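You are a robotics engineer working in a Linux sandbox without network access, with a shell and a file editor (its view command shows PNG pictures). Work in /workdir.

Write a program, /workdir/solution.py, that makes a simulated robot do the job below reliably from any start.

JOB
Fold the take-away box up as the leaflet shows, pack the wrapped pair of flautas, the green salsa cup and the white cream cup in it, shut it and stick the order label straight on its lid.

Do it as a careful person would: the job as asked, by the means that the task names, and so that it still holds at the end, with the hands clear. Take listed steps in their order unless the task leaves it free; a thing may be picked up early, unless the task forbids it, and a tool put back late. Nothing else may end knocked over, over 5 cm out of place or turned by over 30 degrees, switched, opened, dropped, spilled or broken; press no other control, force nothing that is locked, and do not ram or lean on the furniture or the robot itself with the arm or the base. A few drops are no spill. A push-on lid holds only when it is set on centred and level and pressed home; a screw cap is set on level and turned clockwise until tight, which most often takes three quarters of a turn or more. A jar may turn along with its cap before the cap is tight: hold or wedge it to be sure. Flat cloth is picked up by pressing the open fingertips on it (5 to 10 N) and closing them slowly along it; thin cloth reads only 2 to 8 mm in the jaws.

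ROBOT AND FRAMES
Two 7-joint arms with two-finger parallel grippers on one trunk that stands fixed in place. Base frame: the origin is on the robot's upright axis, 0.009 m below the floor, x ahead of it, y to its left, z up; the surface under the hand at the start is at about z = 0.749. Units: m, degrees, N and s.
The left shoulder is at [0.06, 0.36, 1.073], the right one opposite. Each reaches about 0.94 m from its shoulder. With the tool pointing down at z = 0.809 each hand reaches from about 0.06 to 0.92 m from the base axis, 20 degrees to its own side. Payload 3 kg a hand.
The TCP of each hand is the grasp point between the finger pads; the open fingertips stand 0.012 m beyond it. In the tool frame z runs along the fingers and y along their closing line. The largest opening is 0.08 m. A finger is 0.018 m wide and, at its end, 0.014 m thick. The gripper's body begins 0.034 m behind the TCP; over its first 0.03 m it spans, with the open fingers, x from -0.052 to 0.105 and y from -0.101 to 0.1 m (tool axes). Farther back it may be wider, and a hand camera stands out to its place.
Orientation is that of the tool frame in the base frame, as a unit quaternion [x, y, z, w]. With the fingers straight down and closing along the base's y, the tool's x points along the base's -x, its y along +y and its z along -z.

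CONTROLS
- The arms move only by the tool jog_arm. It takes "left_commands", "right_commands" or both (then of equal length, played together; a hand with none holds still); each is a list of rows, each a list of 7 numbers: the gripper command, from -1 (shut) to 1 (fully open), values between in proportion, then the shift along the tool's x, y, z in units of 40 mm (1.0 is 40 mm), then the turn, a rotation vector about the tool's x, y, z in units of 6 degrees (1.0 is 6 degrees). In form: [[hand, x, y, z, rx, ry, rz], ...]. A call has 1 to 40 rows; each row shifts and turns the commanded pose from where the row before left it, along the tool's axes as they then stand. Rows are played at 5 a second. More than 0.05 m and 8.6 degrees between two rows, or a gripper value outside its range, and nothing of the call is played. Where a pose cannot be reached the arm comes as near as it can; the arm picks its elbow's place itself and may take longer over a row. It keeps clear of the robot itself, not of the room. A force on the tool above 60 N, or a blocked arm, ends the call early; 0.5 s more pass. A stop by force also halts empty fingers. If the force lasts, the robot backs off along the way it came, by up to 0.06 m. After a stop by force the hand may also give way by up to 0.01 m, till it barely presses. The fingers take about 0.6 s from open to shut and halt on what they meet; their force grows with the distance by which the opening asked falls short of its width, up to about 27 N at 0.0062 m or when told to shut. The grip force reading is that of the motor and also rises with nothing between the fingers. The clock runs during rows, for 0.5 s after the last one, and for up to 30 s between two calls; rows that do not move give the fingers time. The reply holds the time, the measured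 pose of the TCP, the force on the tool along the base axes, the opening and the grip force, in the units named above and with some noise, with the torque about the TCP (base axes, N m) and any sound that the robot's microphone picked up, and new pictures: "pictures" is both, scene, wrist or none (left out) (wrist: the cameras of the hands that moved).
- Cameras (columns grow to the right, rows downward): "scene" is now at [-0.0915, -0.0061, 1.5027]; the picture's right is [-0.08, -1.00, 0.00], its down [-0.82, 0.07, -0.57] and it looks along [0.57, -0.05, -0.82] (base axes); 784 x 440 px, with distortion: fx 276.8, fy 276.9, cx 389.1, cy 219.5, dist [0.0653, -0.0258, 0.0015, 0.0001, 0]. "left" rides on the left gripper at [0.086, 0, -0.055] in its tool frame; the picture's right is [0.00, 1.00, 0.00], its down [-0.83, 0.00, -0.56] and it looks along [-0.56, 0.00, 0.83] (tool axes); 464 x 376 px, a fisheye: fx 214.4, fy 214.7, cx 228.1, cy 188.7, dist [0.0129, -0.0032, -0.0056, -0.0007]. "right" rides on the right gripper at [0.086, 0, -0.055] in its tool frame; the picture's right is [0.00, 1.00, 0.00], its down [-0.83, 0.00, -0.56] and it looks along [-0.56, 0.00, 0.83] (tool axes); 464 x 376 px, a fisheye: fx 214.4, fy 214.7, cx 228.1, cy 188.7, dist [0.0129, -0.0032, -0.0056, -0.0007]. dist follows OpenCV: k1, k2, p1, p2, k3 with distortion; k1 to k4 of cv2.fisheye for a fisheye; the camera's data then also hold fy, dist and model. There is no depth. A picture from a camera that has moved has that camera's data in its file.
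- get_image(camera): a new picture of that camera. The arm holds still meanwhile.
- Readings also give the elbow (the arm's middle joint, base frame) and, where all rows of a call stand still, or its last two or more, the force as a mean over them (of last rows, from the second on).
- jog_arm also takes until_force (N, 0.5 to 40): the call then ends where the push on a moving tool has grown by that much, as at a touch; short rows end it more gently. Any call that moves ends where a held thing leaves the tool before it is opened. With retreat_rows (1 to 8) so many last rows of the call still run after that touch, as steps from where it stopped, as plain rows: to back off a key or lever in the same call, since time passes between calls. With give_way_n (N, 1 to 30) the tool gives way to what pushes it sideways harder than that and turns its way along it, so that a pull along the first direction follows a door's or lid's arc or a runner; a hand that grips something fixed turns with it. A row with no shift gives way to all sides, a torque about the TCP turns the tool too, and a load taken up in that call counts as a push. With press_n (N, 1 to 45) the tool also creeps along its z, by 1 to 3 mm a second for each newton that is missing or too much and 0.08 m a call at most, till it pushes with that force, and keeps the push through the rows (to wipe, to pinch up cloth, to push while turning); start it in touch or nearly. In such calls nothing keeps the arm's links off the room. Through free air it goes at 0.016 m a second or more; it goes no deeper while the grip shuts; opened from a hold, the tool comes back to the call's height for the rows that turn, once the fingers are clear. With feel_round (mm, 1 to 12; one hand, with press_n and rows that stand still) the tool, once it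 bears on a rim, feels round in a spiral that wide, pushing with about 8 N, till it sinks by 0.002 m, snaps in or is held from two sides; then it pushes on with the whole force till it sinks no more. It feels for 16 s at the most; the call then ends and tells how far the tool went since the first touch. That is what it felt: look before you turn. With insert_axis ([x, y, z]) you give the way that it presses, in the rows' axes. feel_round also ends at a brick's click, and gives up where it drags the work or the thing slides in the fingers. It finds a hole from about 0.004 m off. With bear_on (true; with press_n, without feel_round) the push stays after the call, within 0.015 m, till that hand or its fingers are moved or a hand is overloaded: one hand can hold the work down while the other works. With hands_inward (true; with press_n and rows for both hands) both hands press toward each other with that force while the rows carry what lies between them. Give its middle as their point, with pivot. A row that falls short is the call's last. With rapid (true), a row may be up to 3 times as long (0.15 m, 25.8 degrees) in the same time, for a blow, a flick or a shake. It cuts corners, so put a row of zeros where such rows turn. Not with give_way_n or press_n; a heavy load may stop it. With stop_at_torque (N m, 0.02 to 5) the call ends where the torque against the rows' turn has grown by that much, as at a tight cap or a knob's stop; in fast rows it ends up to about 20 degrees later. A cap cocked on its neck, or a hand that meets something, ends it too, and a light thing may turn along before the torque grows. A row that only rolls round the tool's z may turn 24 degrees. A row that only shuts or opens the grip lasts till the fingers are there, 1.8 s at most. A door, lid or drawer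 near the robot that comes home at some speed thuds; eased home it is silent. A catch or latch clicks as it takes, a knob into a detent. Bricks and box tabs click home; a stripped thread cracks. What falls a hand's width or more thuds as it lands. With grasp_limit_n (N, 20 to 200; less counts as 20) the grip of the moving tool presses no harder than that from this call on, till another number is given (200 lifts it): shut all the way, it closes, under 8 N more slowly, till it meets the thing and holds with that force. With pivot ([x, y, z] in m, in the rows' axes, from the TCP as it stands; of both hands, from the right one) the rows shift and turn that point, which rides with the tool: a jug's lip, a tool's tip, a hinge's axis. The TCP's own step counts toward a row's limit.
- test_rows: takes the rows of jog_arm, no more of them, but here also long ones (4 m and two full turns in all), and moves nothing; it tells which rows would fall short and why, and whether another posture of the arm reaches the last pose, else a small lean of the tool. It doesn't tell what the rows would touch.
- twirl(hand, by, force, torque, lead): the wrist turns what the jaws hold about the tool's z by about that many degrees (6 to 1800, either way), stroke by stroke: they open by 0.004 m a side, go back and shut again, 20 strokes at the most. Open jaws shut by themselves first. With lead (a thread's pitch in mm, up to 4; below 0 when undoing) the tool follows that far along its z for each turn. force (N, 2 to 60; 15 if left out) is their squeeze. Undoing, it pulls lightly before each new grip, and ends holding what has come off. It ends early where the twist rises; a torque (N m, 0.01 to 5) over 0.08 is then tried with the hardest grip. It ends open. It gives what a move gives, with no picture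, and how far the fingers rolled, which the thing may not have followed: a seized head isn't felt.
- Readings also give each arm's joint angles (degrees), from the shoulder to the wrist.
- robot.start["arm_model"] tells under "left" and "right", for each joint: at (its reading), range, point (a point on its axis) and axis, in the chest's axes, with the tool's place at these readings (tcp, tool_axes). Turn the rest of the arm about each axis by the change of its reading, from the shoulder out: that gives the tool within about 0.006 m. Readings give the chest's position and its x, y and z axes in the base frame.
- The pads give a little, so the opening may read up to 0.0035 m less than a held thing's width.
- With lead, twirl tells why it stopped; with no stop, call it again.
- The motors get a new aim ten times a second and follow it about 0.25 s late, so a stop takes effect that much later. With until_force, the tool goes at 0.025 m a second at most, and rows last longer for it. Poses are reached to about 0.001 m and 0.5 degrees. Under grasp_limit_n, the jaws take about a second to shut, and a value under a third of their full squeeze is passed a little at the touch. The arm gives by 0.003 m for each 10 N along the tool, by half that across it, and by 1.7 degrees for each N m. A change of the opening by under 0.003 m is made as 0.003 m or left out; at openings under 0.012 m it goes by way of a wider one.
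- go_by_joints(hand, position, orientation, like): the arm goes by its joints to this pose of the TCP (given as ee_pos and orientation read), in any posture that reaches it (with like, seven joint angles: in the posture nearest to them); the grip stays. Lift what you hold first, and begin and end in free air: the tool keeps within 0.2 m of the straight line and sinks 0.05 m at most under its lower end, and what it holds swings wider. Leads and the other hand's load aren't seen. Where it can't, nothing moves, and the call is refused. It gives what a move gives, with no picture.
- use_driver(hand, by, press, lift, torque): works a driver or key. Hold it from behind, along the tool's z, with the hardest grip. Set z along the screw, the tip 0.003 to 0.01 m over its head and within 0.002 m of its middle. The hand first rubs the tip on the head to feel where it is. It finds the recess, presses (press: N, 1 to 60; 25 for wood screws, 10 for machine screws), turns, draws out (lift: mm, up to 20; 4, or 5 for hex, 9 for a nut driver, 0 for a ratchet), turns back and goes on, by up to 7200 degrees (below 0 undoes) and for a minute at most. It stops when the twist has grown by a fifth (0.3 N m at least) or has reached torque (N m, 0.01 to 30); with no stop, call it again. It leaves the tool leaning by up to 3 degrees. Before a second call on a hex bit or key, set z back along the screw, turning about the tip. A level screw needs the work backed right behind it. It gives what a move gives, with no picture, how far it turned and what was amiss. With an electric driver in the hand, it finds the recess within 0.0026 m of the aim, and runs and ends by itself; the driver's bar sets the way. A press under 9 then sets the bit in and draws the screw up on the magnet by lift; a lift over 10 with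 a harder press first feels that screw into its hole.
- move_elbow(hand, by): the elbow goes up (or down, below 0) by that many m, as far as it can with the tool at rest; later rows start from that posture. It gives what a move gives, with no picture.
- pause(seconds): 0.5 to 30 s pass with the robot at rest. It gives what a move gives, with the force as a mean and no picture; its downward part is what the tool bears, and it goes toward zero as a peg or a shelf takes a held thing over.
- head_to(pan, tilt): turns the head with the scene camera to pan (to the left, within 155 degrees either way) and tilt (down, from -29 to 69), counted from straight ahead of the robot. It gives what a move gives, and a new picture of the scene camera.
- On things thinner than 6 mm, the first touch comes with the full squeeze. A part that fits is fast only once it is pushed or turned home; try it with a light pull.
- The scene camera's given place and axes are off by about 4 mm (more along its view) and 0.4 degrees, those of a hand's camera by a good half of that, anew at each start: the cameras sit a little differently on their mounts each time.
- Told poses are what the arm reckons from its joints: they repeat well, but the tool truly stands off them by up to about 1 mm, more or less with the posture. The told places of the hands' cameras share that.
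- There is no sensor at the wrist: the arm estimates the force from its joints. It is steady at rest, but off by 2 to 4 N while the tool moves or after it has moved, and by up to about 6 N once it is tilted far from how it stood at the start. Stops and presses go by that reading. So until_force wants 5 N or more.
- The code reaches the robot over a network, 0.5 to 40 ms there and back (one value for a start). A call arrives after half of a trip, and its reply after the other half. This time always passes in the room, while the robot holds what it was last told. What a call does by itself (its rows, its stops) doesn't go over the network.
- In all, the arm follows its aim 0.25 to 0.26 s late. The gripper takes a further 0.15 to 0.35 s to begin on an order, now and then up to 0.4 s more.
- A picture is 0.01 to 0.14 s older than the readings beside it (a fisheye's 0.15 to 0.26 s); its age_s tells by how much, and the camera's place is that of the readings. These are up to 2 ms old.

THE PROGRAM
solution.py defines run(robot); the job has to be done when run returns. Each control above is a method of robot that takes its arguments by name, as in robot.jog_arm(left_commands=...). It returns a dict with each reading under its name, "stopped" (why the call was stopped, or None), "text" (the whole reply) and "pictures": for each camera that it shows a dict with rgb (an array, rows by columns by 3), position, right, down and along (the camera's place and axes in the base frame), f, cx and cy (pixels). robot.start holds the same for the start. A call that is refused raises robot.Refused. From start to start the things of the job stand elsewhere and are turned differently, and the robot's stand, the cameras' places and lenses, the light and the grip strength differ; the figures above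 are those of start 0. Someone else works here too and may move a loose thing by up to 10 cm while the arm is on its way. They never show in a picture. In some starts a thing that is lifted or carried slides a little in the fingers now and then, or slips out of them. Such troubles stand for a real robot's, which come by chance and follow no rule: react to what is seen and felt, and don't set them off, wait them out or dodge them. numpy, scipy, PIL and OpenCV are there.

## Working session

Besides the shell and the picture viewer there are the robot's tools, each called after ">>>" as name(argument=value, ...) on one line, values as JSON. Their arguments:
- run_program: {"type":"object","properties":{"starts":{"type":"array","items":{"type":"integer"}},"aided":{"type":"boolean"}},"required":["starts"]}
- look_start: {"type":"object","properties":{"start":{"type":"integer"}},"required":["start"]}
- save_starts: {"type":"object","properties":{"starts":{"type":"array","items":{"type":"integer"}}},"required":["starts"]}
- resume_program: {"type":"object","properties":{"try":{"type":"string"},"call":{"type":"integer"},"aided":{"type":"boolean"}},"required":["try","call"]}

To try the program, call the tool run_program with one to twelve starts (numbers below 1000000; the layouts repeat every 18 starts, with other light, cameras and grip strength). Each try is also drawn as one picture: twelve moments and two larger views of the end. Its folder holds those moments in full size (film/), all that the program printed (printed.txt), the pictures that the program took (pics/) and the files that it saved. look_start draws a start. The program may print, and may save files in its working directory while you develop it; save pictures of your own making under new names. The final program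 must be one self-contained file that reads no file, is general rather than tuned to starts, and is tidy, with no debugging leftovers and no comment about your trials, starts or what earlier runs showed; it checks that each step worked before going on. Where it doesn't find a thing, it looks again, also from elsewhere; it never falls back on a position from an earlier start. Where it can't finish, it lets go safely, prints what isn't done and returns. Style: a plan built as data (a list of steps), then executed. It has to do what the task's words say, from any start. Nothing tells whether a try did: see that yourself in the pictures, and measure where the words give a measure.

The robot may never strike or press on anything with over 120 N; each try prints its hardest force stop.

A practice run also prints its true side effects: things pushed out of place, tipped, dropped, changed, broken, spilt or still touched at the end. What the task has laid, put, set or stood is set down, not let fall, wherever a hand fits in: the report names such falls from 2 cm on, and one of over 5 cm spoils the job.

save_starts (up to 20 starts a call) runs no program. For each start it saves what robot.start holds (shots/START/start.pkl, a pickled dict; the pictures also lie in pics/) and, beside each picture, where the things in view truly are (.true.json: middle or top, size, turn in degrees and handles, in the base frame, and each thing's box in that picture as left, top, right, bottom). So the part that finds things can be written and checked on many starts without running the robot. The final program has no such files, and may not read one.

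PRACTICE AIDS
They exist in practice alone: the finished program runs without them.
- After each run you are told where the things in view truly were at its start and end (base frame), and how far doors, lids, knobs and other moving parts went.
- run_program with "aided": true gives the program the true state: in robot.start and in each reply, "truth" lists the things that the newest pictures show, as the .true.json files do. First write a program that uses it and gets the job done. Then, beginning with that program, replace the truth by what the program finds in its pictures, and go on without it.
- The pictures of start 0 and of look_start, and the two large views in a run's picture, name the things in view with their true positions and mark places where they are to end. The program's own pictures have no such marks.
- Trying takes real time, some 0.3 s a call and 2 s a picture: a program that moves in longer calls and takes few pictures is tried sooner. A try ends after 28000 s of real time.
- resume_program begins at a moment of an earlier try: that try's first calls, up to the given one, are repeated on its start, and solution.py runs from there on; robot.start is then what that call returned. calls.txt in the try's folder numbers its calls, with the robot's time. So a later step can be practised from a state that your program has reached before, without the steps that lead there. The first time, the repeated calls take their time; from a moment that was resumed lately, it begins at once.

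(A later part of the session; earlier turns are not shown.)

View /workdir/tmp/m.png

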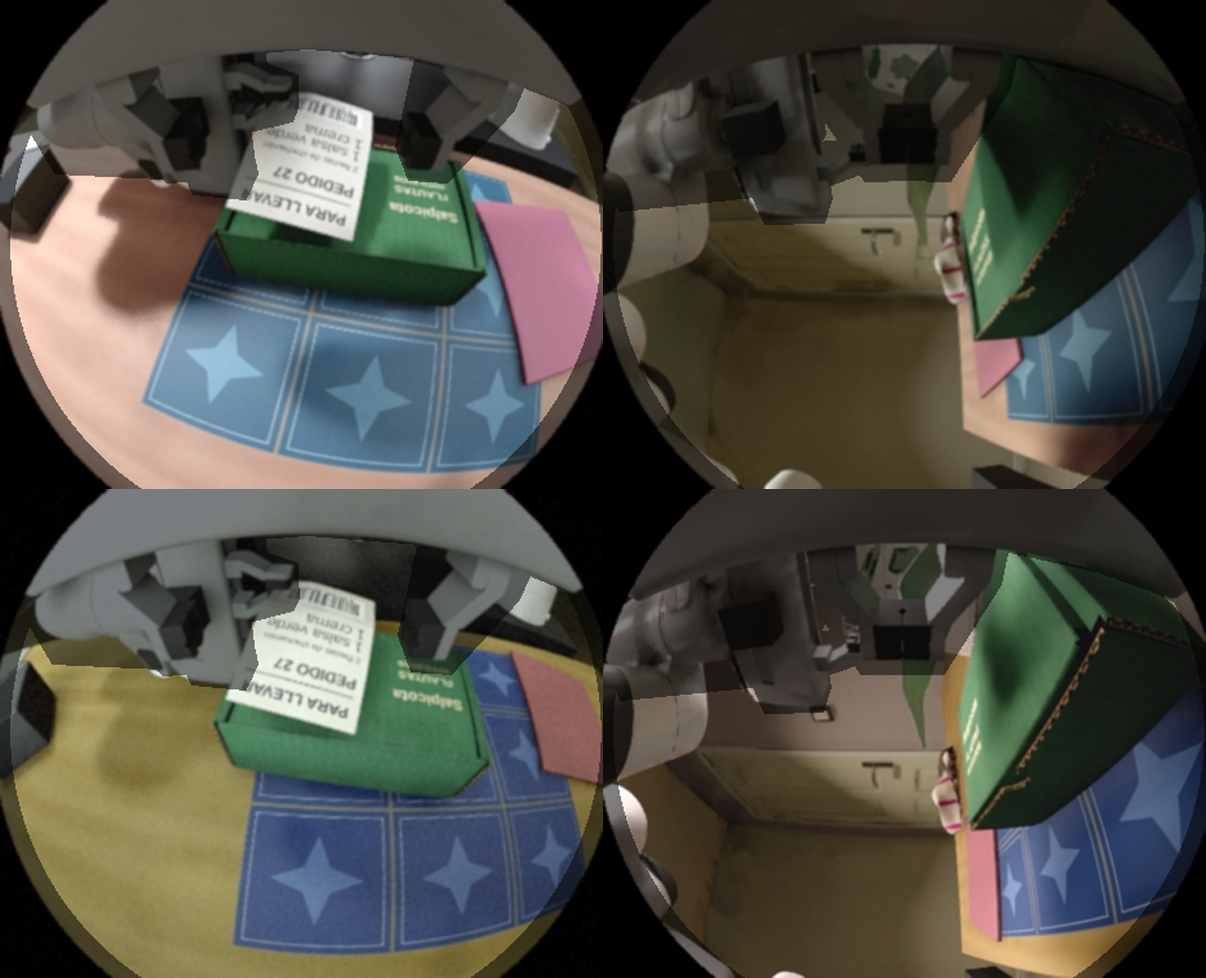

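```bash
cd /workdir && wc -l src/*.py && cat src/g_job.py
```

```text
   14 src/a_head.py
  235 src/b_motion.py
   52 src/c_box.py
  226 src/d_sight.py
  150 src/e_find.py
  136 src/f_aims.py
  651 src/g_job.py
   74 src/h_plan.py
 1538 total


# ---------------------------------------------------------------- the work

Load = namedtuple('Load', 'width grip spot')


def both(*aims):
    return {side: list(aims) for side in NAME}


def need(condition, trouble):
    if not condition:
        raise Trouble(trouble)


class Job:
    """The steps of the job. Each raises Trouble where it did not work."""

    def __init__(self, robot):
        self.robot = robot
        self.arms = Arms(robot)
        self.eyes = Eyes(robot, self.arms)
        self.gauge_views, self.edge, self.work_x = [], None, None
        self.holder = None  # the side whose hand holds the box
        self.load = None  # the food in the left hand
        self.slack = 0  # how many times a cup slid through the fingers

    def move(self, paths, frame=None, **options):
        return self.arms.move({side: [aim.on(side) for aim in aims] for side, aims in paths.items()},
                              frame or self.eyes.box, **options)

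    def hand(self, side, frame=None):
        return lambda *aims, **options: self.move({side: aims}, frame, **options)

    def stand_by(self, side, *aims):
        """Takes a free hand through open air to where it waits or looks."""
        self.hand(side)(*aims)
        self.arms.untwist(side)

    def here(self, side):
        """The hand's aim in the box frame, written for the right hand."""
        aim, box = self.arms.aim[side], self.eyes.box
        return Aim(box.from_base(aim.at((0, 0, 0))), rz(-box.yaw) @ aim.attitude, aim.opening).on(side)

    def see_box(self, sides, *loose):
        """Measures the box with the cameras of these free hands; where that fails, again from higher up."""
        cameras = [NAME[side] for side in sides]
        try:
            return self.eyes.find_box(self.eyes.look(*cameras), *loose)
        except Trouble:
            aims = {side: self.arms.aim[side] for side in sides}
            self.arms.move({side: [aim.but((0, 0, 80))] for side, aim in aims.items()}, speed=120)
            views = self.eyes.look(*cameras, 'scene')
            return self.eyes.find_box(views, *loose)

    def box_moved(self, *sides):
        """Checks that the box still stands where it was, and follows it if not."""
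        known = self.eyes.box
        if self.see_box(sides) > 6:
            return True
        self.eyes.box = known
        return False

    def search(self, side, places, height, find, what):
        """Looks down on one place after the other, till find gives something for the views and the place."""
        for place in places:
            self.arms.move({side: [looking_at(side, place, self.eyes.box.origin[2] + height)]})
            self.arms.untwist(side)
            found = find(self.eyes.look(NAME[side]), place)
            if found is not None:
                return found
        raise Trouble(f'the {what} is not to be seen')

    def holds(self, side, least, most, what):
        need(least < self.arms.width(side) < most, f'the {NAME[side]} hand does not hold {what}')

    def pinch(self, side, aim, what):
        """Grips a single card. The jaws first set it straight, since a plain shut halts on slanted card."""
        for openings in ((3.2,), (12, 4.2), (12, 3.2)):
            for opening in openings:
                self.hand(side)(aim.but(opening=opening), wait=4)
            self.hand(side)(aim.but(opening=0), wait=1)
            if self.arms.width(side) < 3.6:
                break
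        self.holds(side, 1.5, 5, what)

    def roomy_place(self, x, left_reach, right_reach, y=-20.0):
        """The box's frame at that x, as near y as the board and the label feeder allow."""
        board, feeder = rim(self.eyes.board), rim(self.eyes.label.to_base(FEEDER))
        most = np.min(board[:, 1] - np.interp(board[:, 0] - x, *left_reach))
        least = np.max(feeder[:, 1] + np.interp(feeder[:, 0] - x, *right_reach))
        spare = np.clip((most - least) / 2, 0, 15)
        return Frame(x, min(max(y, least + spare), most - spare), self.eyes.box.origin[2], 0)

    def carry(self, side, left_reach, right_reach):
        """The hand that holds the box slides it to where the next work has room."""
        grip = self.here(side)
        self.eyes.box = self.roomy_place(self.work_x, left_reach, right_reach)
        self.hand(side)(grip, speed=60)

    def back_off(self):
        """The hands that don't hold the box draw back along their fingers and rise."""
        clear = (self.eyes.box.origin[2] if self.eyes.box else 0) + 150
        for side in NAME:
            aim = self.arms.aim[side]
            if side != self.holder and aim.place[2] < clear:
                out = aim.but(back=50)
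                self.arms.move({side: [out, out.but((0, 0, max(clear - out.place[2], 0)))]}, speed=80)

    def give_up(self):
        """Sets down what is carried, opens the hands and takes them clear."""
        if self.load:
            self.back_off()
            hand, grip = self.hand(LEFT, self.load.spot), self.load.grip
            hand(upright(0, 0, 120, grip), upright(0, 0, 40, grip), speed=100)
            hand(upright(0, 0, 2, grip), speed=15, until_force=6)
        self.holder = self.load = None
        self.arms.move({side: [aim.but(opening=min(self.arms.width(side) + 20, 80))] for side, aim in self.arms.aim.items()},
                       wait=4)
        self.back_off()

    # ---- the flat blank

    def survey(self):
        """Finds the blank, the board, the label and the table's edge, and gauges the hand cameras on the blank."""
        eyes = self.eyes
        views = eyes.views_in(self.robot.start)
        for pan in (20, -20):
            if eyes.find_blank(views):
                break
            reply = self.robot.head_to(pan=pan, tilt=55)
            views += eyes.views_in(reply)
        need(eyes.box or eyes.find_blank(views), 'the flat box is not to be seen')
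        scene = [view for view in views if view.camera == 'scene']
        middle = Frame(*eyes.box.to_base((60, 0, 0)), 0)
        over = {LEFT: middle.to_base((-30, 380, BOARD)), RIGHT: middle.to_base((-30, -380, FEEDER_HEIGHT))}
        board, label = eyes.find_board(scene, over[LEFT], 300), eyes.find_label(scene, over[RIGHT], 260)
        over = {LEFT: over[LEFT] if board is None else board.mean(0), RIGHT: label.origin if label else over[RIGHT]}
        self.arms.move({side: [looking_at(side, over[side], middle.origin[2] + 220)] for side in NAME})
        close = eyes.look('left', 'right')
        self.gauge_views = [view for view in views if view.camera != 'scene'] + close
        for aim in (upright(-40, -190, 260, 80, 90), upright(20, -150, 170, 80, 170)):
            self.move(both(aim), middle)
            self.gauge_views += eyes.look('left', 'right')
        eyes.gauge(self.gauge_views, 15)

        table = eyes.box.origin[2]
        self.edge = find_table_edge(scene + self.gauge_views[4:], table) or find_table_edge(self.gauge_views, table)
        need(self.edge, "the table's edge is not to be seen")
        over[LEFT][2], over[RIGHT][2] = table + BOARD, table + FEEDER_HEIGHT
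        eyes.board, eyes.label = eyes.find_board(close[:1], over[LEFT]), eyes.find_label(close[1:], over[RIGHT])
        if eyes.board is None:
            eyes.board = self.search(LEFT, round_about(over[LEFT]), 240, eyes.find_board, 'board')
        eyes.label = eyes.label or self.search(RIGHT, round_about(over[RIGHT]), 200, eyes.find_label, 'label')
        eyes.food = dict.fromkeys((FLAUTAS, SALSA, CREAM), Frame(*eyes.board.mean(0), 0))

    def slide_to_edge(self):
        """The hands, set into notches of the blank, slide it till its front wall overhangs the table."""
        def corners(*poses):
            return {side: [(in_corner(-side, *pose) if turned_right else in_gap(*pose)).but((0, 0, lift[side]))
                           for pose in poses] for side in NAME}

        eyes, lift = self.eyes, dict.fromkeys(NAME, 0.0)
        turned_right = eyes.box.yaw < -12
        self.move(corners((130, 10)))
        self.see_box(NAME)
        for _ in range(4):
            self.move(corners((25, 10)))
            if self.see_box(NAME) < 5:
                break
            self.gauge_views = []
        self.move(corners((7, 10)), speed=60)
        need(self.move(corners((-10, 10)), speed=10, until_force=6), 'the table was not felt')
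        self.move({side: [self.here(side).but((0, 0, -1.5))] for side in NAME}, wait=1)
        touch = {side: self.arms.measured(side).at((-9, 0, 0))[2] for side in NAME}
        eyes.box.origin[2] = table = np.mean(list(touch.values()))
        if self.gauge_views:
            eyes.gauge(self.gauge_views, 0.2)
        self.gauge_views, eyes.box.origin[2] = [], table
        lift = {side: touch[side] - table for side in NAME}
        self.move(corners((0.5, 10), (0.5, 1)), speed=30)

        goal = eyes.box
        for _ in range(3):
            goal = self.roomy_place(goal.origin[0] + 102 - self.edge.from_base(goal.origin)[0], FLAP_SWEEP, FLAP_SWEEP)
        goal.yaw, self.work_x = self.edge.yaw, np.clip(450, goal.origin[0] + 5, goal.origin[0] + 95)
        way = np.linspace([*eyes.box.origin, eyes.box.yaw], [*goal.origin, goal.yaw], 11)[1:]
        self.arms.move({side: [Frame(*pose).aim(aims[0].on(side)) for pose in way]
                        for side, aims in corners((0.5, 1)).items()}, speed=50)
        eyes.box = goal
        self.move(corners((1, 6), (130, 6)), speed=100)
        self.see_box(NAME)
        miss = *goal.from_base(eyes.box.origin)[:2], eyes.box.yaw - goal.yaw
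        need(np.all(np.abs(miss) < (8, 16, 4)), 'the flat box did not follow to the table edge')

    def take_front_wall(self):
        left, right = self.hand(LEFT), self.hand(RIGHT)
        clear = under_front_edge(0, 10, radius=192)
        self.move({RIGHT: [ON_BACK_WALL.but((0, -60, 100)), ON_BACK_WALL.but((0, 0, 10))],
                   LEFT: [upright(-60, -130, 110, 80, 90), clear.but((0, 0, 30))]})
        right(ON_BACK_WALL.but((0, 0, -7)), speed=30)
        left(clear, under_front_edge(0, 10), speed=40)
        left(*[under_front_edge(*pose) for pose in ((2, 16), (5, 25), (10, 35), (20, 38, 4), (30, 38, 7.5), (42, 36, 10))],
             speed=100)
        left(round_front_wall(54, 54, 80), speed=80)
        self.pinch(LEFT, round_front_wall(54, 54), 'the front wall')
        self.holder = LEFT
        right(ON_BACK_WALL.but((0, 0, 10)), ON_BACK_WALL.but((60, -200, 160)))

    def bend_back_wall(self):
        """Tips the floor over the back crease, while the right hand keeps the blank's far end from sliding away."""
        def held(tilt, slope, up=0, share=1.0):
            return round_front_wall(tilt, slope).but((-share * nearer, 0, up))

        def pin(z, v=-62):
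            return Aim((275 - nearer, v, z), rx(35) @ rz(-90), 0, (-9, 0, 0))

        left, right = self.hand(LEFT), self.hand(RIGHT)
        ahead, across = self.eyes.box.to_base((275, 37, 0))[:2] - SHOULDER[LEFT]
        nearer = np.clip(ahead - np.sqrt(max(730 ** 2 - across ** 2, 0)), 0, 125)  # keeps the wrist within reach
        self.stand_by(RIGHT, pin(130, -260))
        left(held(58, 68, 18, 0), held(67, 84, 18), held(72, 98, 5), speed=130)
        right(pin(70), pin(12), speed=180)
        right(pin(-1), speed=25)
        left(held(85, 100, 3), held(100, 108, 3), held(114, 116, 2), speed=80)
        right(pin(60), pin(130, -260), speed=180)
        left(held(124, 118, 1), held(136, 120), speed=80, wait=10)
        self.arms.move({RIGHT: [looking_at(RIGHT, self.eyes.box.to_base((60, -360, 0)), self.eyes.box.origin[2] + 200)]})
        left(held(115, 100, 2), held(95, 81, 3), held(75, 62, 2), held(60, 54, 1), speed=130)
        left(*[held(*pose) for pose in ((48, 54, 1), (46, 54, 6, 0), (40, 58, 0, 0), (30, 65, 1, 0),
                                        (20, 72, 2, 0), (10, 80, 3, 0), (0, 90, 4, 0))], speed=100)
        self.eyes.box = self.roomy_place(self.work_x, FLAT_FLAP, WALL_WORK)
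        self.move({LEFT: [held(0, 90, 4, 0)], RIGHT: [ASIDE]}, speed=120)
        self.holds(LEFT, 1.5, 5, 'the front wall')
        self.eyes.creases.update(front=90, back=60)
        self.see_box([RIGHT], 'back')
        need(self.eyes.creases['back'] > 45, 'the back wall does not stay up')

    def hold_front_wall(self):
        """The right hand keeps the wall up while the left one grips anew, leaning out of the way."""
        left, right, grip = self.hand(LEFT), self.hand(RIGHT), HOLDS[RIGHT][0]
        helping = round_front_wall(0, 90, 30, v=-80, out=30)
        right(helping.but(back=70))
        right(helping, speed=80)
        self.pinch(RIGHT, helping, 'the front wall')
        left(self.here(LEFT).but(opening=14), wait=2)
        left(grip.but(opening=14))
        self.pinch(LEFT, grip.but((0, 0, 1)), 'the front wall')
        right(helping, wait=3)
        self.move({RIGHT: [helping.but(back=70), ASIDE], LEFT: [grip.but((0, 0, -1))]})
        self.arms.untwist(RIGHT)
        self.see_box([RIGHT], 'back')

    # ---- the sides

    def fold_ears(self, side):
        hand = self.hand(side)
        hand(at_ear(-88, -145, 140, 35), at_ear(-88, -135, 90, 35))
        hand(at_ear(-88, -135, 38, 35), speed=80)
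        hand(at_ear(-55, -127, 38, 40), at_ear(-32, -106, 38, 40), at_ear(-28, -80, 38, 45, 0, -10), speed=100)
        hand(at_ear(-28, -135, 38, 45), at_ear(-10, -170, 45, 30, 80), at_ear(108, -165, 45, 35, 80, 0, 40), speed=150)
        hand(at_ear(108, -136, 36, 35, 80, 0, 40), speed=100)
        hand(at_ear(55, -128, 38, 40, 80, 5, 40), at_ear(36, -108, 38, 48, 80, 10, 40), speed=100)
        hand(at_ear(25, -106, 38, 52, 50, 0, 25), wait=2)
        hand(at_ear(25, -68, 33, 57, 50, 0, 25), speed=60, wait=12)
        hand(at_ear(25, -135, 38, 45, 50, 0, 25), speed=60)
        self.stand_by(side, at_ear(-10, -180, 70, 40, 80), ASIDE)
        ears = [f'{NAME[side]} front ear', f'{NAME[side]} back ear']
        self.eyes.creases.update(dict.fromkeys(ears, 75))
        self.see_box([side], 'back', *ears)
        need(all(self.eyes.creases[ear] > 45 for ear in ears), 'an ear does not stay in')

    def raise_side(self, side):
        """The other hand tilts the box, so that this one gets round the flat side flap and bends it up."""
        def tilted(aim):
            return aim.turned(rx(-tilt), (0, edge, 0))

        hand, (_, edge, tilt) = self.hand(side), HOLDS[side]
        grip = self.here(-side)
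        self.hand(-side)(tilted(grip.on(LEFT)).on(LEFT), speed=60)
        hand(tilted(astride_side(-245, 40, 37)), tilted(astride_side(-245, -16, 37)), speed=160)
        hand(*map(tilted, (astride_side(-217, -14, 40), astride_side(-214, 0, 42),
                           round_side_flap(12, 25, 46, 50), round_side_flap(14, 30, 46))), speed=70)
        hand(tilted(round_side_flap(14, 30)), wait=2)
< truncated lines 296-380 >
... hand = self.hand(side)
        hand(at_wing(40, -190, 140), at_wing(88, -160), speed=200)
        hand(at_wing(86, -127), speed=80)
        hand(*[at_wing(*spot) for spot in ((55, -123), (40, -109), (27, -90), (18, -75), (23, -61), (26, -57))],
             speed=50, wait=14)
        hand(at_wing(15, -80), at_wing(15, -150, 115), speed=100)
        self.stand_by(side, ASIDE)
        self.eyes.creases[f'{NAME[side]} wing'] = 82
        self.see_box([side], 'lid', f'{NAME[side]} wing')
        need(self.eyes.creases[f'{NAME[side]} wing'] > 65, 'the wing does not stay in')

    def fold_tuck(self):
        """Bends the tuck flap while it swings the lid back, out of the way of the packing hand."""
        hand, lid = self.hand(LEFT), self.eyes.creases['lid'] - 1
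        hand(round_tuck(lid, 0, 50).but((0, -160, 50)), round_tuck(lid, 0, 50).but(back=50))
        hand(round_tuck(lid, 0, 50), speed=80)
        self.pinch(LEFT, round_tuck(lid, 0), 'the tuck flap')
        hand(*[round_tuck(*pose) for pose in ((-15, 15), (-30, 35), (-45, 55), (-60, 75), (-75, 95), (-90, 112), (-102, 125))],
             speed=70, wait=14)
        hand(round_tuck(-88, 108), round_tuck(-74, 90), round_tuck(-60, 72), speed=80)
        hand(round_tuck(-60, 72, 30), wait=3)
        hand(round_tuck(-60, 72, 30).but(back=50), speed=100)
        self.stand_by(LEFT, BESIDE_LID)
        self.eyes.creases.update(lid=-59, tuck=70)
        self.see_box([LEFT], 'lid', 'tuck')
        need(self.eyes.creases['lid'] < -45 and self.eyes.creases['tuck'] > 45, 'the lid does not stay back')

    def raise_lid(self):
        hand, start = self.hand(LEFT), self.eyes.creases['lid'] - 10
        hand(upright(60, -200, 230, 60, 20), behind_lid(start).but((12, 0, 120)))
        hand(behind_lid(start).but((12, 0, 0)), speed=100)
        hand(*map(behind_lid, np.linspace(start, 0, 6)), speed=80, wait=10)
        hand(behind_lid(-15), behind_lid(-30), behind_lid(-45), behind_lid(-45).but((0, 0, 80)), speed=120)
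        self.stand_by(LEFT, BESIDE_LID)
        self.eyes.creases['lid'] = -24
        self.see_box([LEFT], 'lid', 'tuck')

    def shut_lid(self):
        """The hand, astride the lid's front crease, keeps the tuck flap bent till it is inside the front wall."""
        hand, lid, tuck = self.hand(LEFT), self.eyes.creases['lid'], self.eyes.creases['tuck']
        above = on_tuck(lid, tuck, 51, 62, 13.5).but((14, 0, 16))
        hand(above.but((0, 0, 30)))
        hand(above, on_tuck(lid + 3, 90, 51, 62, 13.5), on_tuck(lid + 8, 112, 51, 62, 13.5), speed=60)
        hand(on_tuck(-8, 114, 39, 55), astride_lid_crease(-3, 112, 24, 39), speed=40, ease=True, wait=2)
        hand(astride_lid_crease(-3, 112, 34), speed=40, ease=True)
        self.unclamp(RIGHT)
        hand(*[astride_lid_crease(lid, 106, 36 + lid) for lid in (12, 22, 34)], speed=35, ease=True)
        for more in (0, 8, 16):
            way = [astride_lid_crease(lid, tuck + more, short, along) for lid, tuck, short, along in TUCKING]
            hand(*way[:3], speed=35, ease=True)
            jammed = hand(*way[3:], speed=25, ease=True, until_force=20)
            if not jammed:
                break
        need(not jammed, 'the tuck flap does not go in')
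        hand(astride_lid_crease(74, 109, 74, 27), on_lid(75, 74, -3, 80), speed=25, ease=True)
        jammed = hand(on_lid(77, 72, 14, 80), *[on_lid(lid, 70, 24, 80) for lid in (80, 85, 91)],
                      speed=25, wait=2, until_force=30)
        hand(on_lid(91, 70, 24, 80).but((0, 0, 40)), speed=40)
        need(not jammed, 'the lid does not go down')
        self.eyes.creases.update({'lid': 90, 'tuck': 90, 'back': 90, 'left wing': 90, 'right wing': 90})

    def check_lid(self):
        """Presses the lid home again if it stands open."""
        hand = self.hand(LEFT)
        for _ in range(3):
            self.stand_by(LEFT, OVER_LID)
            self.see_box(NAME, 'lid')
            if self.eyes.creases['lid'] > 87:
                return
            hand(upright(-30, -70, 130, 0, 90))
            hand(upright(-30, -70, 63, 0, 90), speed=25, wait=3, until_force=25)
            hand(upright(-30, -70, 130, 0, 90), speed=40)
        need(self.eyes.creases['lid'] > 80, 'the lid does not stay shut')

    # ---- the food

    def see_food(self, name, views, place, reach=190):
        """Finds a piece of food near a place, on the board or beside it."""
        eyes, table = self.eyes, self.eyes.box.origin[2]
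        frame = eyes.find_food(views, name, (*place[:2], table + BOARD), reach)
        if frame and cv2.pointPolygonTest(np.float32(eyes.board[:, :2]), frame.origin[:2].tolist(), True) < -15:
            frame = eyes.find_food(views, name, (*frame.origin[:2], table), 20)
        eyes.food[name] = frame or eyes.food[name]
        return frame

    def see_packed(self, name, u, v, reach):
        """Looks for a piece of food near that place in the box. Gives its place there."""
        eyes = self.eyes
        for aim in (upright(-10, 0, 115, 80, 90), upright(0, 0, 130, 80))[::1 if name == FLAUTAS else -1]:
            self.hand(LEFT)(aim, speed=150)
            frame = eyes.find_food(eyes.look('left'), name, eyes.box.to_base((u, v, CARD)), reach, PACKED_PATTERNS)
            if frame:
                return eyes.box.from_base(frame.origin)
        return None

    def grip_yaw(self, name):
        food = self.eyes.food
        if name == FLAUTAS:
            return wrap(food[name].yaw + 60, 180) - 60
        others = np.array([frame.origin for other, frame in food.items() if other != name] + [self.eyes.box.origin])

        def room(yaw):
            fingers = Frame(*food[name].origin, yaw).to_base([(0, -50, 0), (0, 50, 0)])
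            return min(np.linalg.norm(fingers[:, None] - others, axis=2).min(), 65) - abs(yaw + 30) / 20

        return max(range(-120, 61, 10), key=room)

    def hover_over(self, name, opening):
        """Comes down over a piece of food, following it if it is moved. Gives the views of it where it lies."""
        def all_food(views, place):
            return {other: self.see_food(other, views, place) for other in eyes.food}[name]

        eyes, heights, views = self.eyes, [110, 40], []
        places = [eyes.food[name].origin, eyes.box.to_base((0, 200, 0)), *round_about(eyes.board.mean(0))]
        self.search(LEFT, places, 190, all_food, name)
        for _ in range(8):
            old = eyes.food[name]
            self.hand(LEFT, Frame(*old.origin, self.grip_yaw(name)))(upright(0, 0, heights[0], opening), speed=140)
            views += eyes.look('left')
            new = self.see_food(name, views[-1:], old.origin, 130)
            need(new, f'the {name} is no longer to be seen')
            moved = np.linalg.norm(new.origin - old.origin) + abs(wrap(new.yaw - old.yaw, 180)) / 2
            views = views if moved < 5 else views[-1:]
            heights = heights[1:] if moved < (20 if heights[0] > 50 else 5) else heights
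            if not heights:
                return views
        raise Trouble(f'the {name} does not lie still')

    def reach_round(self, name, width, height):
        """Lowers the open fingers on both sides of a piece of food. Gives the frame of that grip."""
        spot = Frame(*self.eyes.food[name].origin, lean_and_yaw(self.arms.aim[LEFT].attitude, LEFT)[1])
        hand = self.hand(LEFT, spot)
        hand(upright(0, 0, 36, width + 17), wait=1)
        need(not hand(upright(0, 0, height, width + 17), speed=25, until_force=8), f'a finger landed beside the {name}')
        return spot

    def pick_flautas(self):
        self.hover_over(FLAUTAS, 70)
        spot = self.reach_round(FLAUTAS, FLAUTAS_WIDTH, 8)
        # An opening just under the width may make the jaws shut hard, so each order goes well under it.
        for grip in (FLAUTAS_WIDTH - 4.3, FLAUTAS_WIDTH - 7.5):
            self.hand(LEFT, spot)(upright(0, 0, 8, grip), wait=4)
            if self.arms.squeeze(LEFT) > 2:
                break
        self.load = Load(FLAUTAS_WIDTH, grip, spot)
        self.hand(LEFT, spot)(upright(0, 0, 100, grip), speed=100)
        self.feel_flautas()

    def pick_cup(self, name):
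        """The thin cup is not squeezed: the fingers close round its narrow foot, and it hangs by its rim."""
        width = self.eyes.measure_cup(self.hover_over(name, 80), self.eyes.food[name])
        spot = self.reach_round(name, width, 8)
        hand, grip = self.hand(LEFT, spot), round(width - 2.9 - min(self.slack, 2))
        hand(upright(0, 0, -10, width + 17), speed=10, until_force=6)
        spot.origin[2] = self.arms.measured(LEFT).place[2]
        hand(upright(0, 0, 1, width + 8), wait=2)
        hand(upright(0, 0, 1, grip), wait=4)
        self.load = Load(width, grip, spot)
        hand(upright(0, 0, 9, grip), speed=20)
        hand(upright(0, 0, 105, grip), speed=100)
        if self.eyes.find_food(self.eyes.look('left'), name, spot.origin, 15):
            hand(upright(0, 0, 36, grip), speed=100)
            hand(upright(0, 0, 36, 80), wait=3)
            self.load, self.slack = None, self.slack + 1
            raise Trouble(f'the {name} did not come along')

    def feel_flautas(self):
        if self.arms.squeeze(LEFT) < 1.5:
            self.load = None
            raise Trouble('the flautas are not in the fingers')

    def pack_flautas(self):
        def held(u, z, opening=None, v=0):
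            return Aim((u, v, z), rz(90) @ rx(-8), opening or grip)

        if not self.load:
            self.pick_flautas()
        hand, (width, grip, _) = self.hand(LEFT), self.load
        hand(held(-30, 115, v=-170), held(-20, 110), speed=150)
        need(not self.box_moved(RIGHT), 'the box has been moved')
        self.feel_flautas()
        hand(held(0, 72), held(0, 38), speed=60)
        hand(held(0, 26), speed=20)
        self.load = None
        hand(held(0, 26, width + 8), wait=4)
        hand(held(-4, 80, width + 8), speed=80)
        need(self.see_packed(FLAUTAS, 0, 0, 50) is not None, 'the flautas are not in the box')
        del self.eyes.food[FLAUTAS]

    def push_flautas(self):
        """A finger pushes the flautas to the back wall, while the right hand holds the box down."""
        left, right = self.hand(LEFT), self.hand(RIGHT)
        self.stand_by(RIGHT, ASIDE)
        self.see_box([RIGHT])
        place = self.see_packed(FLAUTAS, 0, 0, 50)
        need(place is not None, 'the flautas are not in the box')
        v = -np.clip(place[1], -20, 30)
        right(on_side_wall(130).but((0, -70, 0)), on_side_wall(80))
        right(on_side_wall(56), speed=15, until_force=8)
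        right(self.here(RIGHT).but((0, 0, -2)), wait=1)
        left(upright(-90, v, 90, 80, 90), speed=120)
        left(upright(-90, v, 30, 80, 90), speed=70)
        left(upright(-90, v, 20, 80, 90), upright(-46, v, 20, 80, 90), speed=30)
        left(upright(-56, v, 20, 80, 90), upright(-56, v, 100, 80, 90), speed=80)
        self.stand_by(RIGHT, on_side_wall(90), on_side_wall(130).but((0, -70, 0)), ASIDE)
        self.see_box([RIGHT])
        place = self.see_packed(FLAUTAS, 20, 0, 50)
        need(place is not None and place[0] > 24, 'the flautas leave no room for the cups')
        left(upright(-30, -200, 150, 80, 90))

    def pack_cup(self, name, v):
        """The hand leans a little as it sets the cup down, so that its palm clears the side wall."""
        if not self.load:
            self.pick_cup(name)
        hand, (width, grip, _) = self.hand(LEFT), self.load
        down = Aim((-24, v + 4 * np.sign(v), 12.5), rx(9 * np.sign(v)), grip)
        hand(upright(-30, -200, 108, grip), upright(-24, v, 100, grip), speed=150)
        need(not self.box_moved(RIGHT), 'the box has been moved')
        hand(upright(-24, v, 40, grip), speed=60)
        hand(down, speed=20, until_force=8)
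        down = self.here(LEFT)
        need(down.place[2] < 20, f'something is in the way of the {name}')
        self.load = None
        hand(down.but(opening=width + 7), wait=4)
        hand(down.but((0, 0, 28), opening=width + 7), speed=50)
        if name == SALSA:  # it is pushed on to the right, to make room for the other cup
            hand(upright(-24, -26, 40, 13), speed=60, wait=2)
            hand(upright(-24, -26, 22, 13), upright(-24, 61 - width, 22, 13), speed=35)
            hand(upright(-24, -10, 22, 13), upright(-24, -10, 50, 13), speed=60)
            v = 81 - width / 2
        hand(self.here(LEFT).but((0, 0, 60)), speed=100)
        need(self.see_packed(name, -24, -v, 24) is not None, f'the {name} is not in the box')
        del self.eyes.food[name]
        hand(upright(-30, -200, 150, 80))

    # ---- the label

    def take_label(self):
        eyes = self.eyes
        eyes.label = self.search(RIGHT, round_about(eyes.label.origin), FEEDER_HEIGHT + 110, eyes.find_label, 'label')
        hand, corner = self.hand(RIGHT, eyes.label), round_label((-48, -26, 0), 32, opening=40)
        hand(Aim((-80, -50, 35), rx(30), 40), corner.but((-5, -30, 0)), speed=150)
        hand(corner, speed=50)
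        hand(corner.but(opening=0), wait=6)
        hand(corner.but((52, 0, 112), opening=0), speed=40)

    def lay_label(self):
        """The label's drooping far end is set on the lid and pinned there, then the right fingers slide off it."""
        def held(z, roll=0, opening=0, u=-35, v=-60):
            return round_label((u, v, z), 0, roll, opening)

        def pin(z):
            return upright(50, 36, z, 36, 170)

        left, right = self.hand(LEFT), self.hand(RIGHT)
        self.move({RIGHT: [round_label((0, -240, 190), 15), held(185)], LEFT: [OVER_LID]}, speed=120)
        right(held(120), speed=50)
        left(upright(75, 30, 150, 80, 170), speed=120)
        self.eyes.look('left', 'right')
        right(held(110), held(110, 6), held(110, 12), held(110, 18), held(110, 18, u=-32), speed=30)
        left(pin(100), speed=80)
        left(pin(72), speed=40)
        left(pin(63), speed=15, wait=3)
        right(held(110, 18, 24, -32), wait=4)
        right(held(110, 18, 24, -76), speed=20)
        right(held(165, 10, 24, -90, -120), ASIDE, speed=150)
        left(pin(72), speed=10)
        left(upright(0, 20, 150, 80, 180), speed=120)
        self.see_box(NAME, 'lid')

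    def press_label(self):
        eyes, hand = self.eyes, self.hand(LEFT)
        label = eyes.fit_label(eyes.look('left'), Frame(*eyes.box.to_base((0, -40, LID_TOP)), eyes.box.yaw))
        need(label, 'the label is not on the lid')
        u0, v0, _ = eyes.box.from_base(label.origin)
        for opening, places in ((0, (47, 28, 9, -9, -28, -47)), (36, (-47, -28, -9, 9, 28, 47, -35))):
            hand(upright(u0 + places[0], -v0, 90, opening), speed=150)
            for u in places:
                hand(upright(u0 + u, -v0, 76, opening), speed=80)
                hand(upright(u0 + u, -v0, 61 + u / 40, opening), speed=20, wait=1)
                hand(upright(u0 + u, -v0, 76, opening), speed=20)
        hand(upright(0, -40, 150, 80), speed=120)
```

```bash
cd /workdir && cat src/h_plan.py && cat dev/tail2.py
```

```text
# ---------------------------------------------------------------- the plan

Step = namedtuple('Step', 'what action arguments tries')


def step(what, action, *arguments, tries=1):
    return Step(what, action, arguments, tries)


PLAN = [
    step('survey the table', Job.survey, tries=2),
    step('slide the flat box to the table edge', Job.slide_to_edge, tries=4),
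    step('take the front wall', Job.take_front_wall),
    step('bend the back and front walls up', Job.bend_back_wall),
    step('hold the front wall', Job.hold_front_wall),
    step('fold the right ears', Job.fold_ears, RIGHT, tries=2),
    step('raise the right side', Job.raise_side, RIGHT),
    step('square the right side', Job.square_first_side),
    step('lock the right side', Job.lock_side, RIGHT, -93.5),
    step('change hands', Job.change_hands),
    step('fold the left ears', Job.fold_ears, LEFT, tries=2),
    step('raise the left side', Job.raise_side, LEFT),
    step('stand the left side', Job.stand_second_side),
    step('lock the left side', Job.lock_side, LEFT, -100),
    step('let go', Job.unclamp, LEFT),
    step('hold the left wall', Job.clamp, LEFT, tries=3),
    step('make room', Job.carry, LEFT, SHUT_BOX, WING_WORK),
    step('fold the right wing', Job.fold_wing, RIGHT, tries=3),
    step('let go', Job.unclamp, LEFT),
    step('hold the right wall', Job.clamp, RIGHT, tries=3),
    step('make room', Job.carry, RIGHT, OVER_BOARD, WALL_GRIP),
    step('fold the left wing', Job.fold_wing, LEFT, tries=3),
    step('make room', Job.carry, RIGHT, PACKING, WALL_GRIP),
    step('fold the tuck flap', Job.fold_tuck),
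    step('let go', Job.unclamp, RIGHT),
    step('pack the flautas', Job.pack_flautas, tries=4),
    step('push the flautas to the back', Job.push_flautas, tries=3),
    step('pack the salsa cup', Job.pack_cup, SALSA, 30, tries=4),
    step('pack the cream cup', Job.pack_cup, CREAM, -30, tries=4),
    step('hold the right wall', Job.clamp, RIGHT, tries=3),
    step('make room', Job.carry, RIGHT, SHUT_BOX, LABEL_WORK),
    step('raise the lid', Job.raise_lid),
    step('shut the lid', Job.shut_lid),
    step('check the lid', Job.check_lid),
    step('take the label', Job.take_label, tries=2),
    step('lay the label', Job.lay_label),
    step('press the label', Job.press_label),
    step('check the lid', Job.check_lid),
]


def perform(job, planned):
    """Tries a step as often as the plan allows. Tells whether it worked."""
    for attempt in range(planned.tries):
        try:
            if attempt:
                job.back_off()
            planned.action(job, *planned.arguments)
            return True
        except (Trouble, job.robot.Refused) as trouble:
            print(f'Trying to {planned.what}: {trouble}')
    return False


def run(robot):
    job = Job(robot)
    for index, planned in enumerate(PLAN):
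        if not perform(job, planned):
            print('Not done:', ', '.join(later.what for later in PLAN[index:]))
            perform(job, step('let go', Job.give_up, tries=2))
            return
    print('The box is folded, packed, shut and labelled.')


# ---- dev only
import pickle, base64, copy, traceback
np.set_printoptions(precision=1, suppress=True, linewidth=200)
LOG = open('log.txt', 'w')
CUR = [0, '']
def log(*a): print(*a, file=LOG, flush=True)
def short(n): return ''.join(w[0] for w in n.split()[2:]).upper()
TRUE_NAME = {FLAUTAS: 'wrapped pair of flautas', SALSA: 'green salsa cup', CREAM: 'white cream cup'}
CREASE = {'front': 'FW', 'back': 'BW', 'lid': 'L', 'tuck': 'TF', **{f'{s} {p}': s[0].upper() + c for s in ('left', 'right') for p, c in
          (('front ear', 'FE'), ('back ear', 'BE'), ('wing', 'LW'), ('outer', 'OW'), ('top', 'WT'), ('inner', 'IW'))}}
class Spy:
    def __init__(s, r): s.r = r; s.n = 0; s.T = {}; s.all = {t['name']: t for t in r.start.get('truth', [])}; s.start = r.start; s.Refused = r.Refused; s.fake = type(r).__name__ == 'Fake'
    def __getattr__(s, k):
        def f(**kw):
            s.n += 1; o = getattr(s.r, k)(**kw)
            if k == 'go_by_joints': log('   by joints', kw['hand'], fmt(o[kw['hand'] + '_joint angles']), o['stopped'])
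            if k == 'get_image': s.T.update({t['name']: t for t in o.get('truth', [])}); s.all.update(s.T)
            return o
        return f
def fmt(a): return '[' + ' '.join('%.0f' % x for x in a) + ']'
def true_box(T, near):
    b = T.get('take-away box'); ang = {short(t['name']): t['now'] for t in T.values() if 'now' in t}
    F = None
    if b and b['tilt'] < 5: F = Frame(*1000 * np.array(b['centre'][:2]), near.origin[2], near.yaw + wrap(b['yaw'] + 90 - near.yaw, 180))
    for n, off in (('front wall', (-61.5, 0)), ('back wall', (61.5, 0)), ('right outer wall', (0, -98.3)), ('left outer wall', (0, 98.3))):
        t = T.get('take-away box ' + n)
        if t and not F and not b:
            yaw = near.yaw + wrap(np.degrees(np.arctan2(t['axis'][1], t['axis'][0])) - near.yaw, 90)
            F = Frame(*(1000 * np.array(t['pivot'][:2]) - rz(yaw)[:2, :2] @ off), near.origin[2], yaw)
    l = T.get('take-away box lid')
    if F and l and 'BW' not in ang:
        d = F.from_base(1000 * np.array(l['pivot'])); ang['BW'] = np.degrees(np.arctan2(d[2] - 1.3, d[0] - 61.5))
    for n in ('left', 'right'):
        e = T.get('take-away box %s back ear' % n)
        if F and e and 'BW' not in ang:
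            d = F.from_base(1000 * np.array(e['centre'])); ang['BW'] = np.degrees(np.arctan2(d[2] - 1.3, d[0] - 61.5) - np.arctan2(27.5 * sin(e['now']), 30.7))
    return F, ang
def state_line(T, F):
    if F is None: return ''
    G, ang = true_box(T, F); b = T.get('take-away box'); o = []
    if b: o.append('box%s y%.0f t%s' % (fmt(F.from_base(1000 * np.array(b['centre']))), wrap(b['yaw'] + 90 - F.yaw, 180), b['tilt']))
    elif G: o.append('box~%s y%.0f' % (fmt(F.from_base(G.origin)[:2]), G.yaw - F.yaw))
    o += sorted('%s=%.0f' % kv for kv in ang.items() if abs(kv[1]) > 1.5 and (abs(kv[1] - 90) > 1.5 or kv[0] in ('BW', 'L')))
    for h in 'LR':
        if h + 'WT' in ang and h + 'IW' in ang and 'lock' in CUR[1] and (h == 'L') == ('left' in CUR[1]):
            a = np.cumsum([ang.get(h + 'OW', 90), ang[h + 'WT'], ang[h + 'IW']]); o.append('tab[%.1f %.1f]' % (98.3 + cos(a) @ (63, 6.7, 62.5), 1.3 + sin(a) @ (63, 6.7, 62.5)))
    for k, n in (*TRUE_NAME.items(), ('label', 'order label')):
        t = T.get(n)
        if t and (np.abs(F.from_base(1000 * np.array(t['centre']))[1]) < 120 or t['tilt'] > 3): o.append('%s%s y%.0f t%s' % (k[:5], fmt(F.from_base(1000 * np.array(t['centre']))), wrap(t['yaw'] + 90 - F.yaw, 180), t['tilt']))
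    return ' '.join(o)
def run(robot):
    spy = Spy(robot); job = Job(spy); A, E = job.arms, job.eyes; cur = CUR; looks = []
    if spy.fake: globals()['need'] = job.feel_flautas = lambda *a: None
    move0, look0, box0, food0, label0, fitl0, gauge0 = A.move, E.look, E.find_box, E.find_food, E.find_label, E.fit_label, E.gauge
    def move(paths, frame=BASE, **kw):
        try: return move0(paths, frame, **kw)
        finally:
            known = ('stops so far', 't:', 'left_', 'right_', 'chest', 'head', 'left joints', 'right joints')
            ex = ' | '.join(l[:200] for l in A.reading['text'].split('\n') if l and not l.startswith(known))
            ex = re.sub(r'the force on the tool changed by as much.*', 'TOUCH', ex); o = []
            for h, p in paths.items():
                a = frame.aim(p[-1]); m = A.measured(h); d = frame.from_base(m.at(a.point)) - p[-1].place; f = A.force(h) @ rz(frame.yaw)
                o.append('%s%s%s w%.1f%s%s' % (NAME[h][0].upper(), fmt(p[-1].place), ' d' + fmt(d) if np.abs(d).max() > 1.6 else '', A.width(h), ' g%.0f' % A.reading[NAME[h] + '_grasp_force'] if A.reading[NAME[h] + '_grasp_force'] > 2 and A.width(h) > 4 else '', ' F' + fmt(f) if np.abs(f).max() > 5 else ''))
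                print(h, list(m.place), Rotation.from_matrix(m.axes).as_quat().tolist(), list(A.reading[NAME[h] + '_joint angles']), file=open('joints.txt', 'a'))
            st = ''
            if cur[0] in VERBOSE and not spy.fake:
                spy.T = {}; spy.get_image(camera=NAME[h]); st = ':: ' + state_line(spy.T, E.box)
            log(' t%.0f' % A.reading['t'], ' '.join(o), ex, st)
    def look(*c):
        spy.T = {}
        if spy.fake: return []
        V = look0(*c); log('   look', len(looks), *c, state_line(spy.T, E.box))
        looks.append(1); hands = {n: vars(A.measured(h, A.width(h))) for h, n in NAME.items()}
        pickle.dump(dict(step=cur[:], pics={v.camera: v.lens for v in V}, hands=hands, T=spy.T, mounts=E.mounts, box=E.box and vars(E.box), creases=E.creases), open('look%03d.pkl' % (len(looks) - 1), 'wb'))
        return V
    def find_box(V, *loose, **kw):
        if spy.fake: E.creases.update({n: E.creases.get(n, 0) for n in loose}); return 0
        old = E.box; oldc = dict(E.creases); G, ang = true_box(spy.T, old)
        try: r = box0(V, *loose, **kw)
        except Trouble as e:
            log('   SIGHT FAILED', e); r = 0
            if 'box' not in TRUST: raise
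        log('   box', fmt([*E.box.origin[:2], E.box.yaw]), 'moved %.0f' % r, 'err %s' % np.r_[G.from_base(E.box.origin)[:2], E.box.yaw - G.yaw] if G else '', ' '.join('%s %.0f/%.0f' % (CREASE[n], E.creases.get(n, 0), ang.get(CREASE[n], np.nan)) for n in loose))
        if 'box' in TRUST:
            E.creases.update({n: ang.get(CREASE[n], oldc.get(n, 0)) for n in loose})
            if not G: E.box = old; r = 0
            elif G.gap(E.box) > 2: E.box = G; r = G.gap(old)
        return r
    def thing(n, z, dy=0):
        t = spy.all.get(n); return t and Frame(*1000 * np.array(t['centre'][:2]), z, t['yaw'] + dy)
    def find_food(V, name, middle, reach, *p):
        G = thing(TRUE_NAME[name], middle[2])
        if G and name != FLAUTAS: G.yaw = 0
        if spy.fake and reach == 15: return None
        if spy.fake: return G if np.linalg.norm(G.origin - middle) < 200 else Frame(*middle, 90)
        F = food0(V, name, middle, reach, *p)
        log('   ' + name, F and fmt([*F.origin[:2], F.yaw]), 'err %s' % np.r_[(F.origin - G.origin)[:2], wrap(F.yaw - G.yaw, 180)] if F and G else '')
        return G if 'food' in TRUST and G and reach != 15 else F
    def label_by(f, z):
        def g(V, *a):
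            G = thing('order label', z(*a), 90)
            if spy.fake: return G if 'press' not in cur[1] else a[0]
            F = f(V, *a); log('   label', F and fmt([*F.origin[:2], F.yaw]), 'err %s' % np.r_[(F.origin - G.origin)[:2], wrap(F.yaw - G.yaw, 180)] if F and G else '')
            return G if 'label' in TRUST and G else F
        return g
    def gauge(V, k):
        if not V: return
        gauge0(V, k); b = spy.all.get('take-away box')
        log('   gauge', np.r_[E.box.origin, E.box.yaw], 'err %s' % np.r_[E.box.origin - 1000 * np.array([*b['centre'][:2], b['foot_top_z'][0]]), wrap(E.box.yaw - b['yaw'] - 90, 180)] if b else '', E.mounts['left'], E.mounts['right'])
    board0 = E.find_board
    def find_board(V, middle, reach=160):
        t = spy.all.get('pink prep board'); G = t and thing('pink prep board', middle[2]).to_base(rectangle(*np.outer(t['size'][:2], (-500, 500)).ravel()))
        if spy.fake: return G
        F = board0(V, middle, reach); log('   board', F is not None and fmt(F.mean(0)), 'err %s' % np.linalg.norm(F[:, None] - G, axis=2).min(1) if t and F is not None else '')
        return G if t and 'food' in TRUST else F
    E.find_board = find_board
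    cup0 = E.measure_cup
    def measure_cup(V, F):
        if spy.fake: return 55
        D = cup0(V, F); t = spy.all.get('green salsa cup'); log('   cup D %.1f' % D, t and 1000 * t['size'][0], len(V)); return D
    E.measure_cup = measure_cup
    A.move, E.look, E.find_box, E.find_food, E.gauge = move, look, find_box, find_food, gauge
    E.find_label, E.fit_label = label_by(label0, lambda m, *r: m[2]), label_by(fitl0, lambda f, *a: f.origin[2])
    enc = lambda o: ('F', vars(o)) if isinstance(o, Frame) else ('A', vars(o)) if isinstance(o, Aim) else {k: enc(v) for k, v in o.items()} if isinstance(o, dict) else [enc(v) for v in o] if isinstance(o, tuple) else o
    def dec(o):
        if isinstance(o, tuple) and isinstance(o[0], str): x = object.__new__({'F': Frame, 'A': Aim}[o[0]]); vars(x).update(o[1]); return x
        return {k: dec(v) for k, v in o.items()} if isinstance(o, dict) else tuple(map(dec, o)) if isinstance(o, list) else o
    parts = lambda: [{k: enc(v) for k, v in vars(o).items() if not callable(v) and k not in ('robot', 'arms', 'eyes', 'reading', 'gauge_views')} for o in (job, A, E)]
    if STATE:
        spy.n, S = pickle.loads(base64.b64decode(STATE))
        for o, s in zip((job, A, E), S): vars(o).update(dec(s))
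    for i, P in list(enumerate(PLAN))[FIRST:LAST + 1]:
        cur[:] = i, P.what; log('== %d %s @%d' % (i, P.what, spy.n)); pickle.dump((spy.n, parts()), open('state%02d.pkl' % i, 'wb'))
        def action(*a):
            try: P.action(*a)
            except Exception as e:
                log('TROUBLE', e if isinstance(e, Trouble) else traceback.format_exc()); look('left', 'right'); raise
        try: ok = perform(job, P._replace(action=action))
        except Exception: ok = False
        if not ok: log('GAVE UP'); return
        if i == 0: log('   edge', job.edge.origin, job.edge.yaw)
    log('END', state_line(spy.all, E.box))
```

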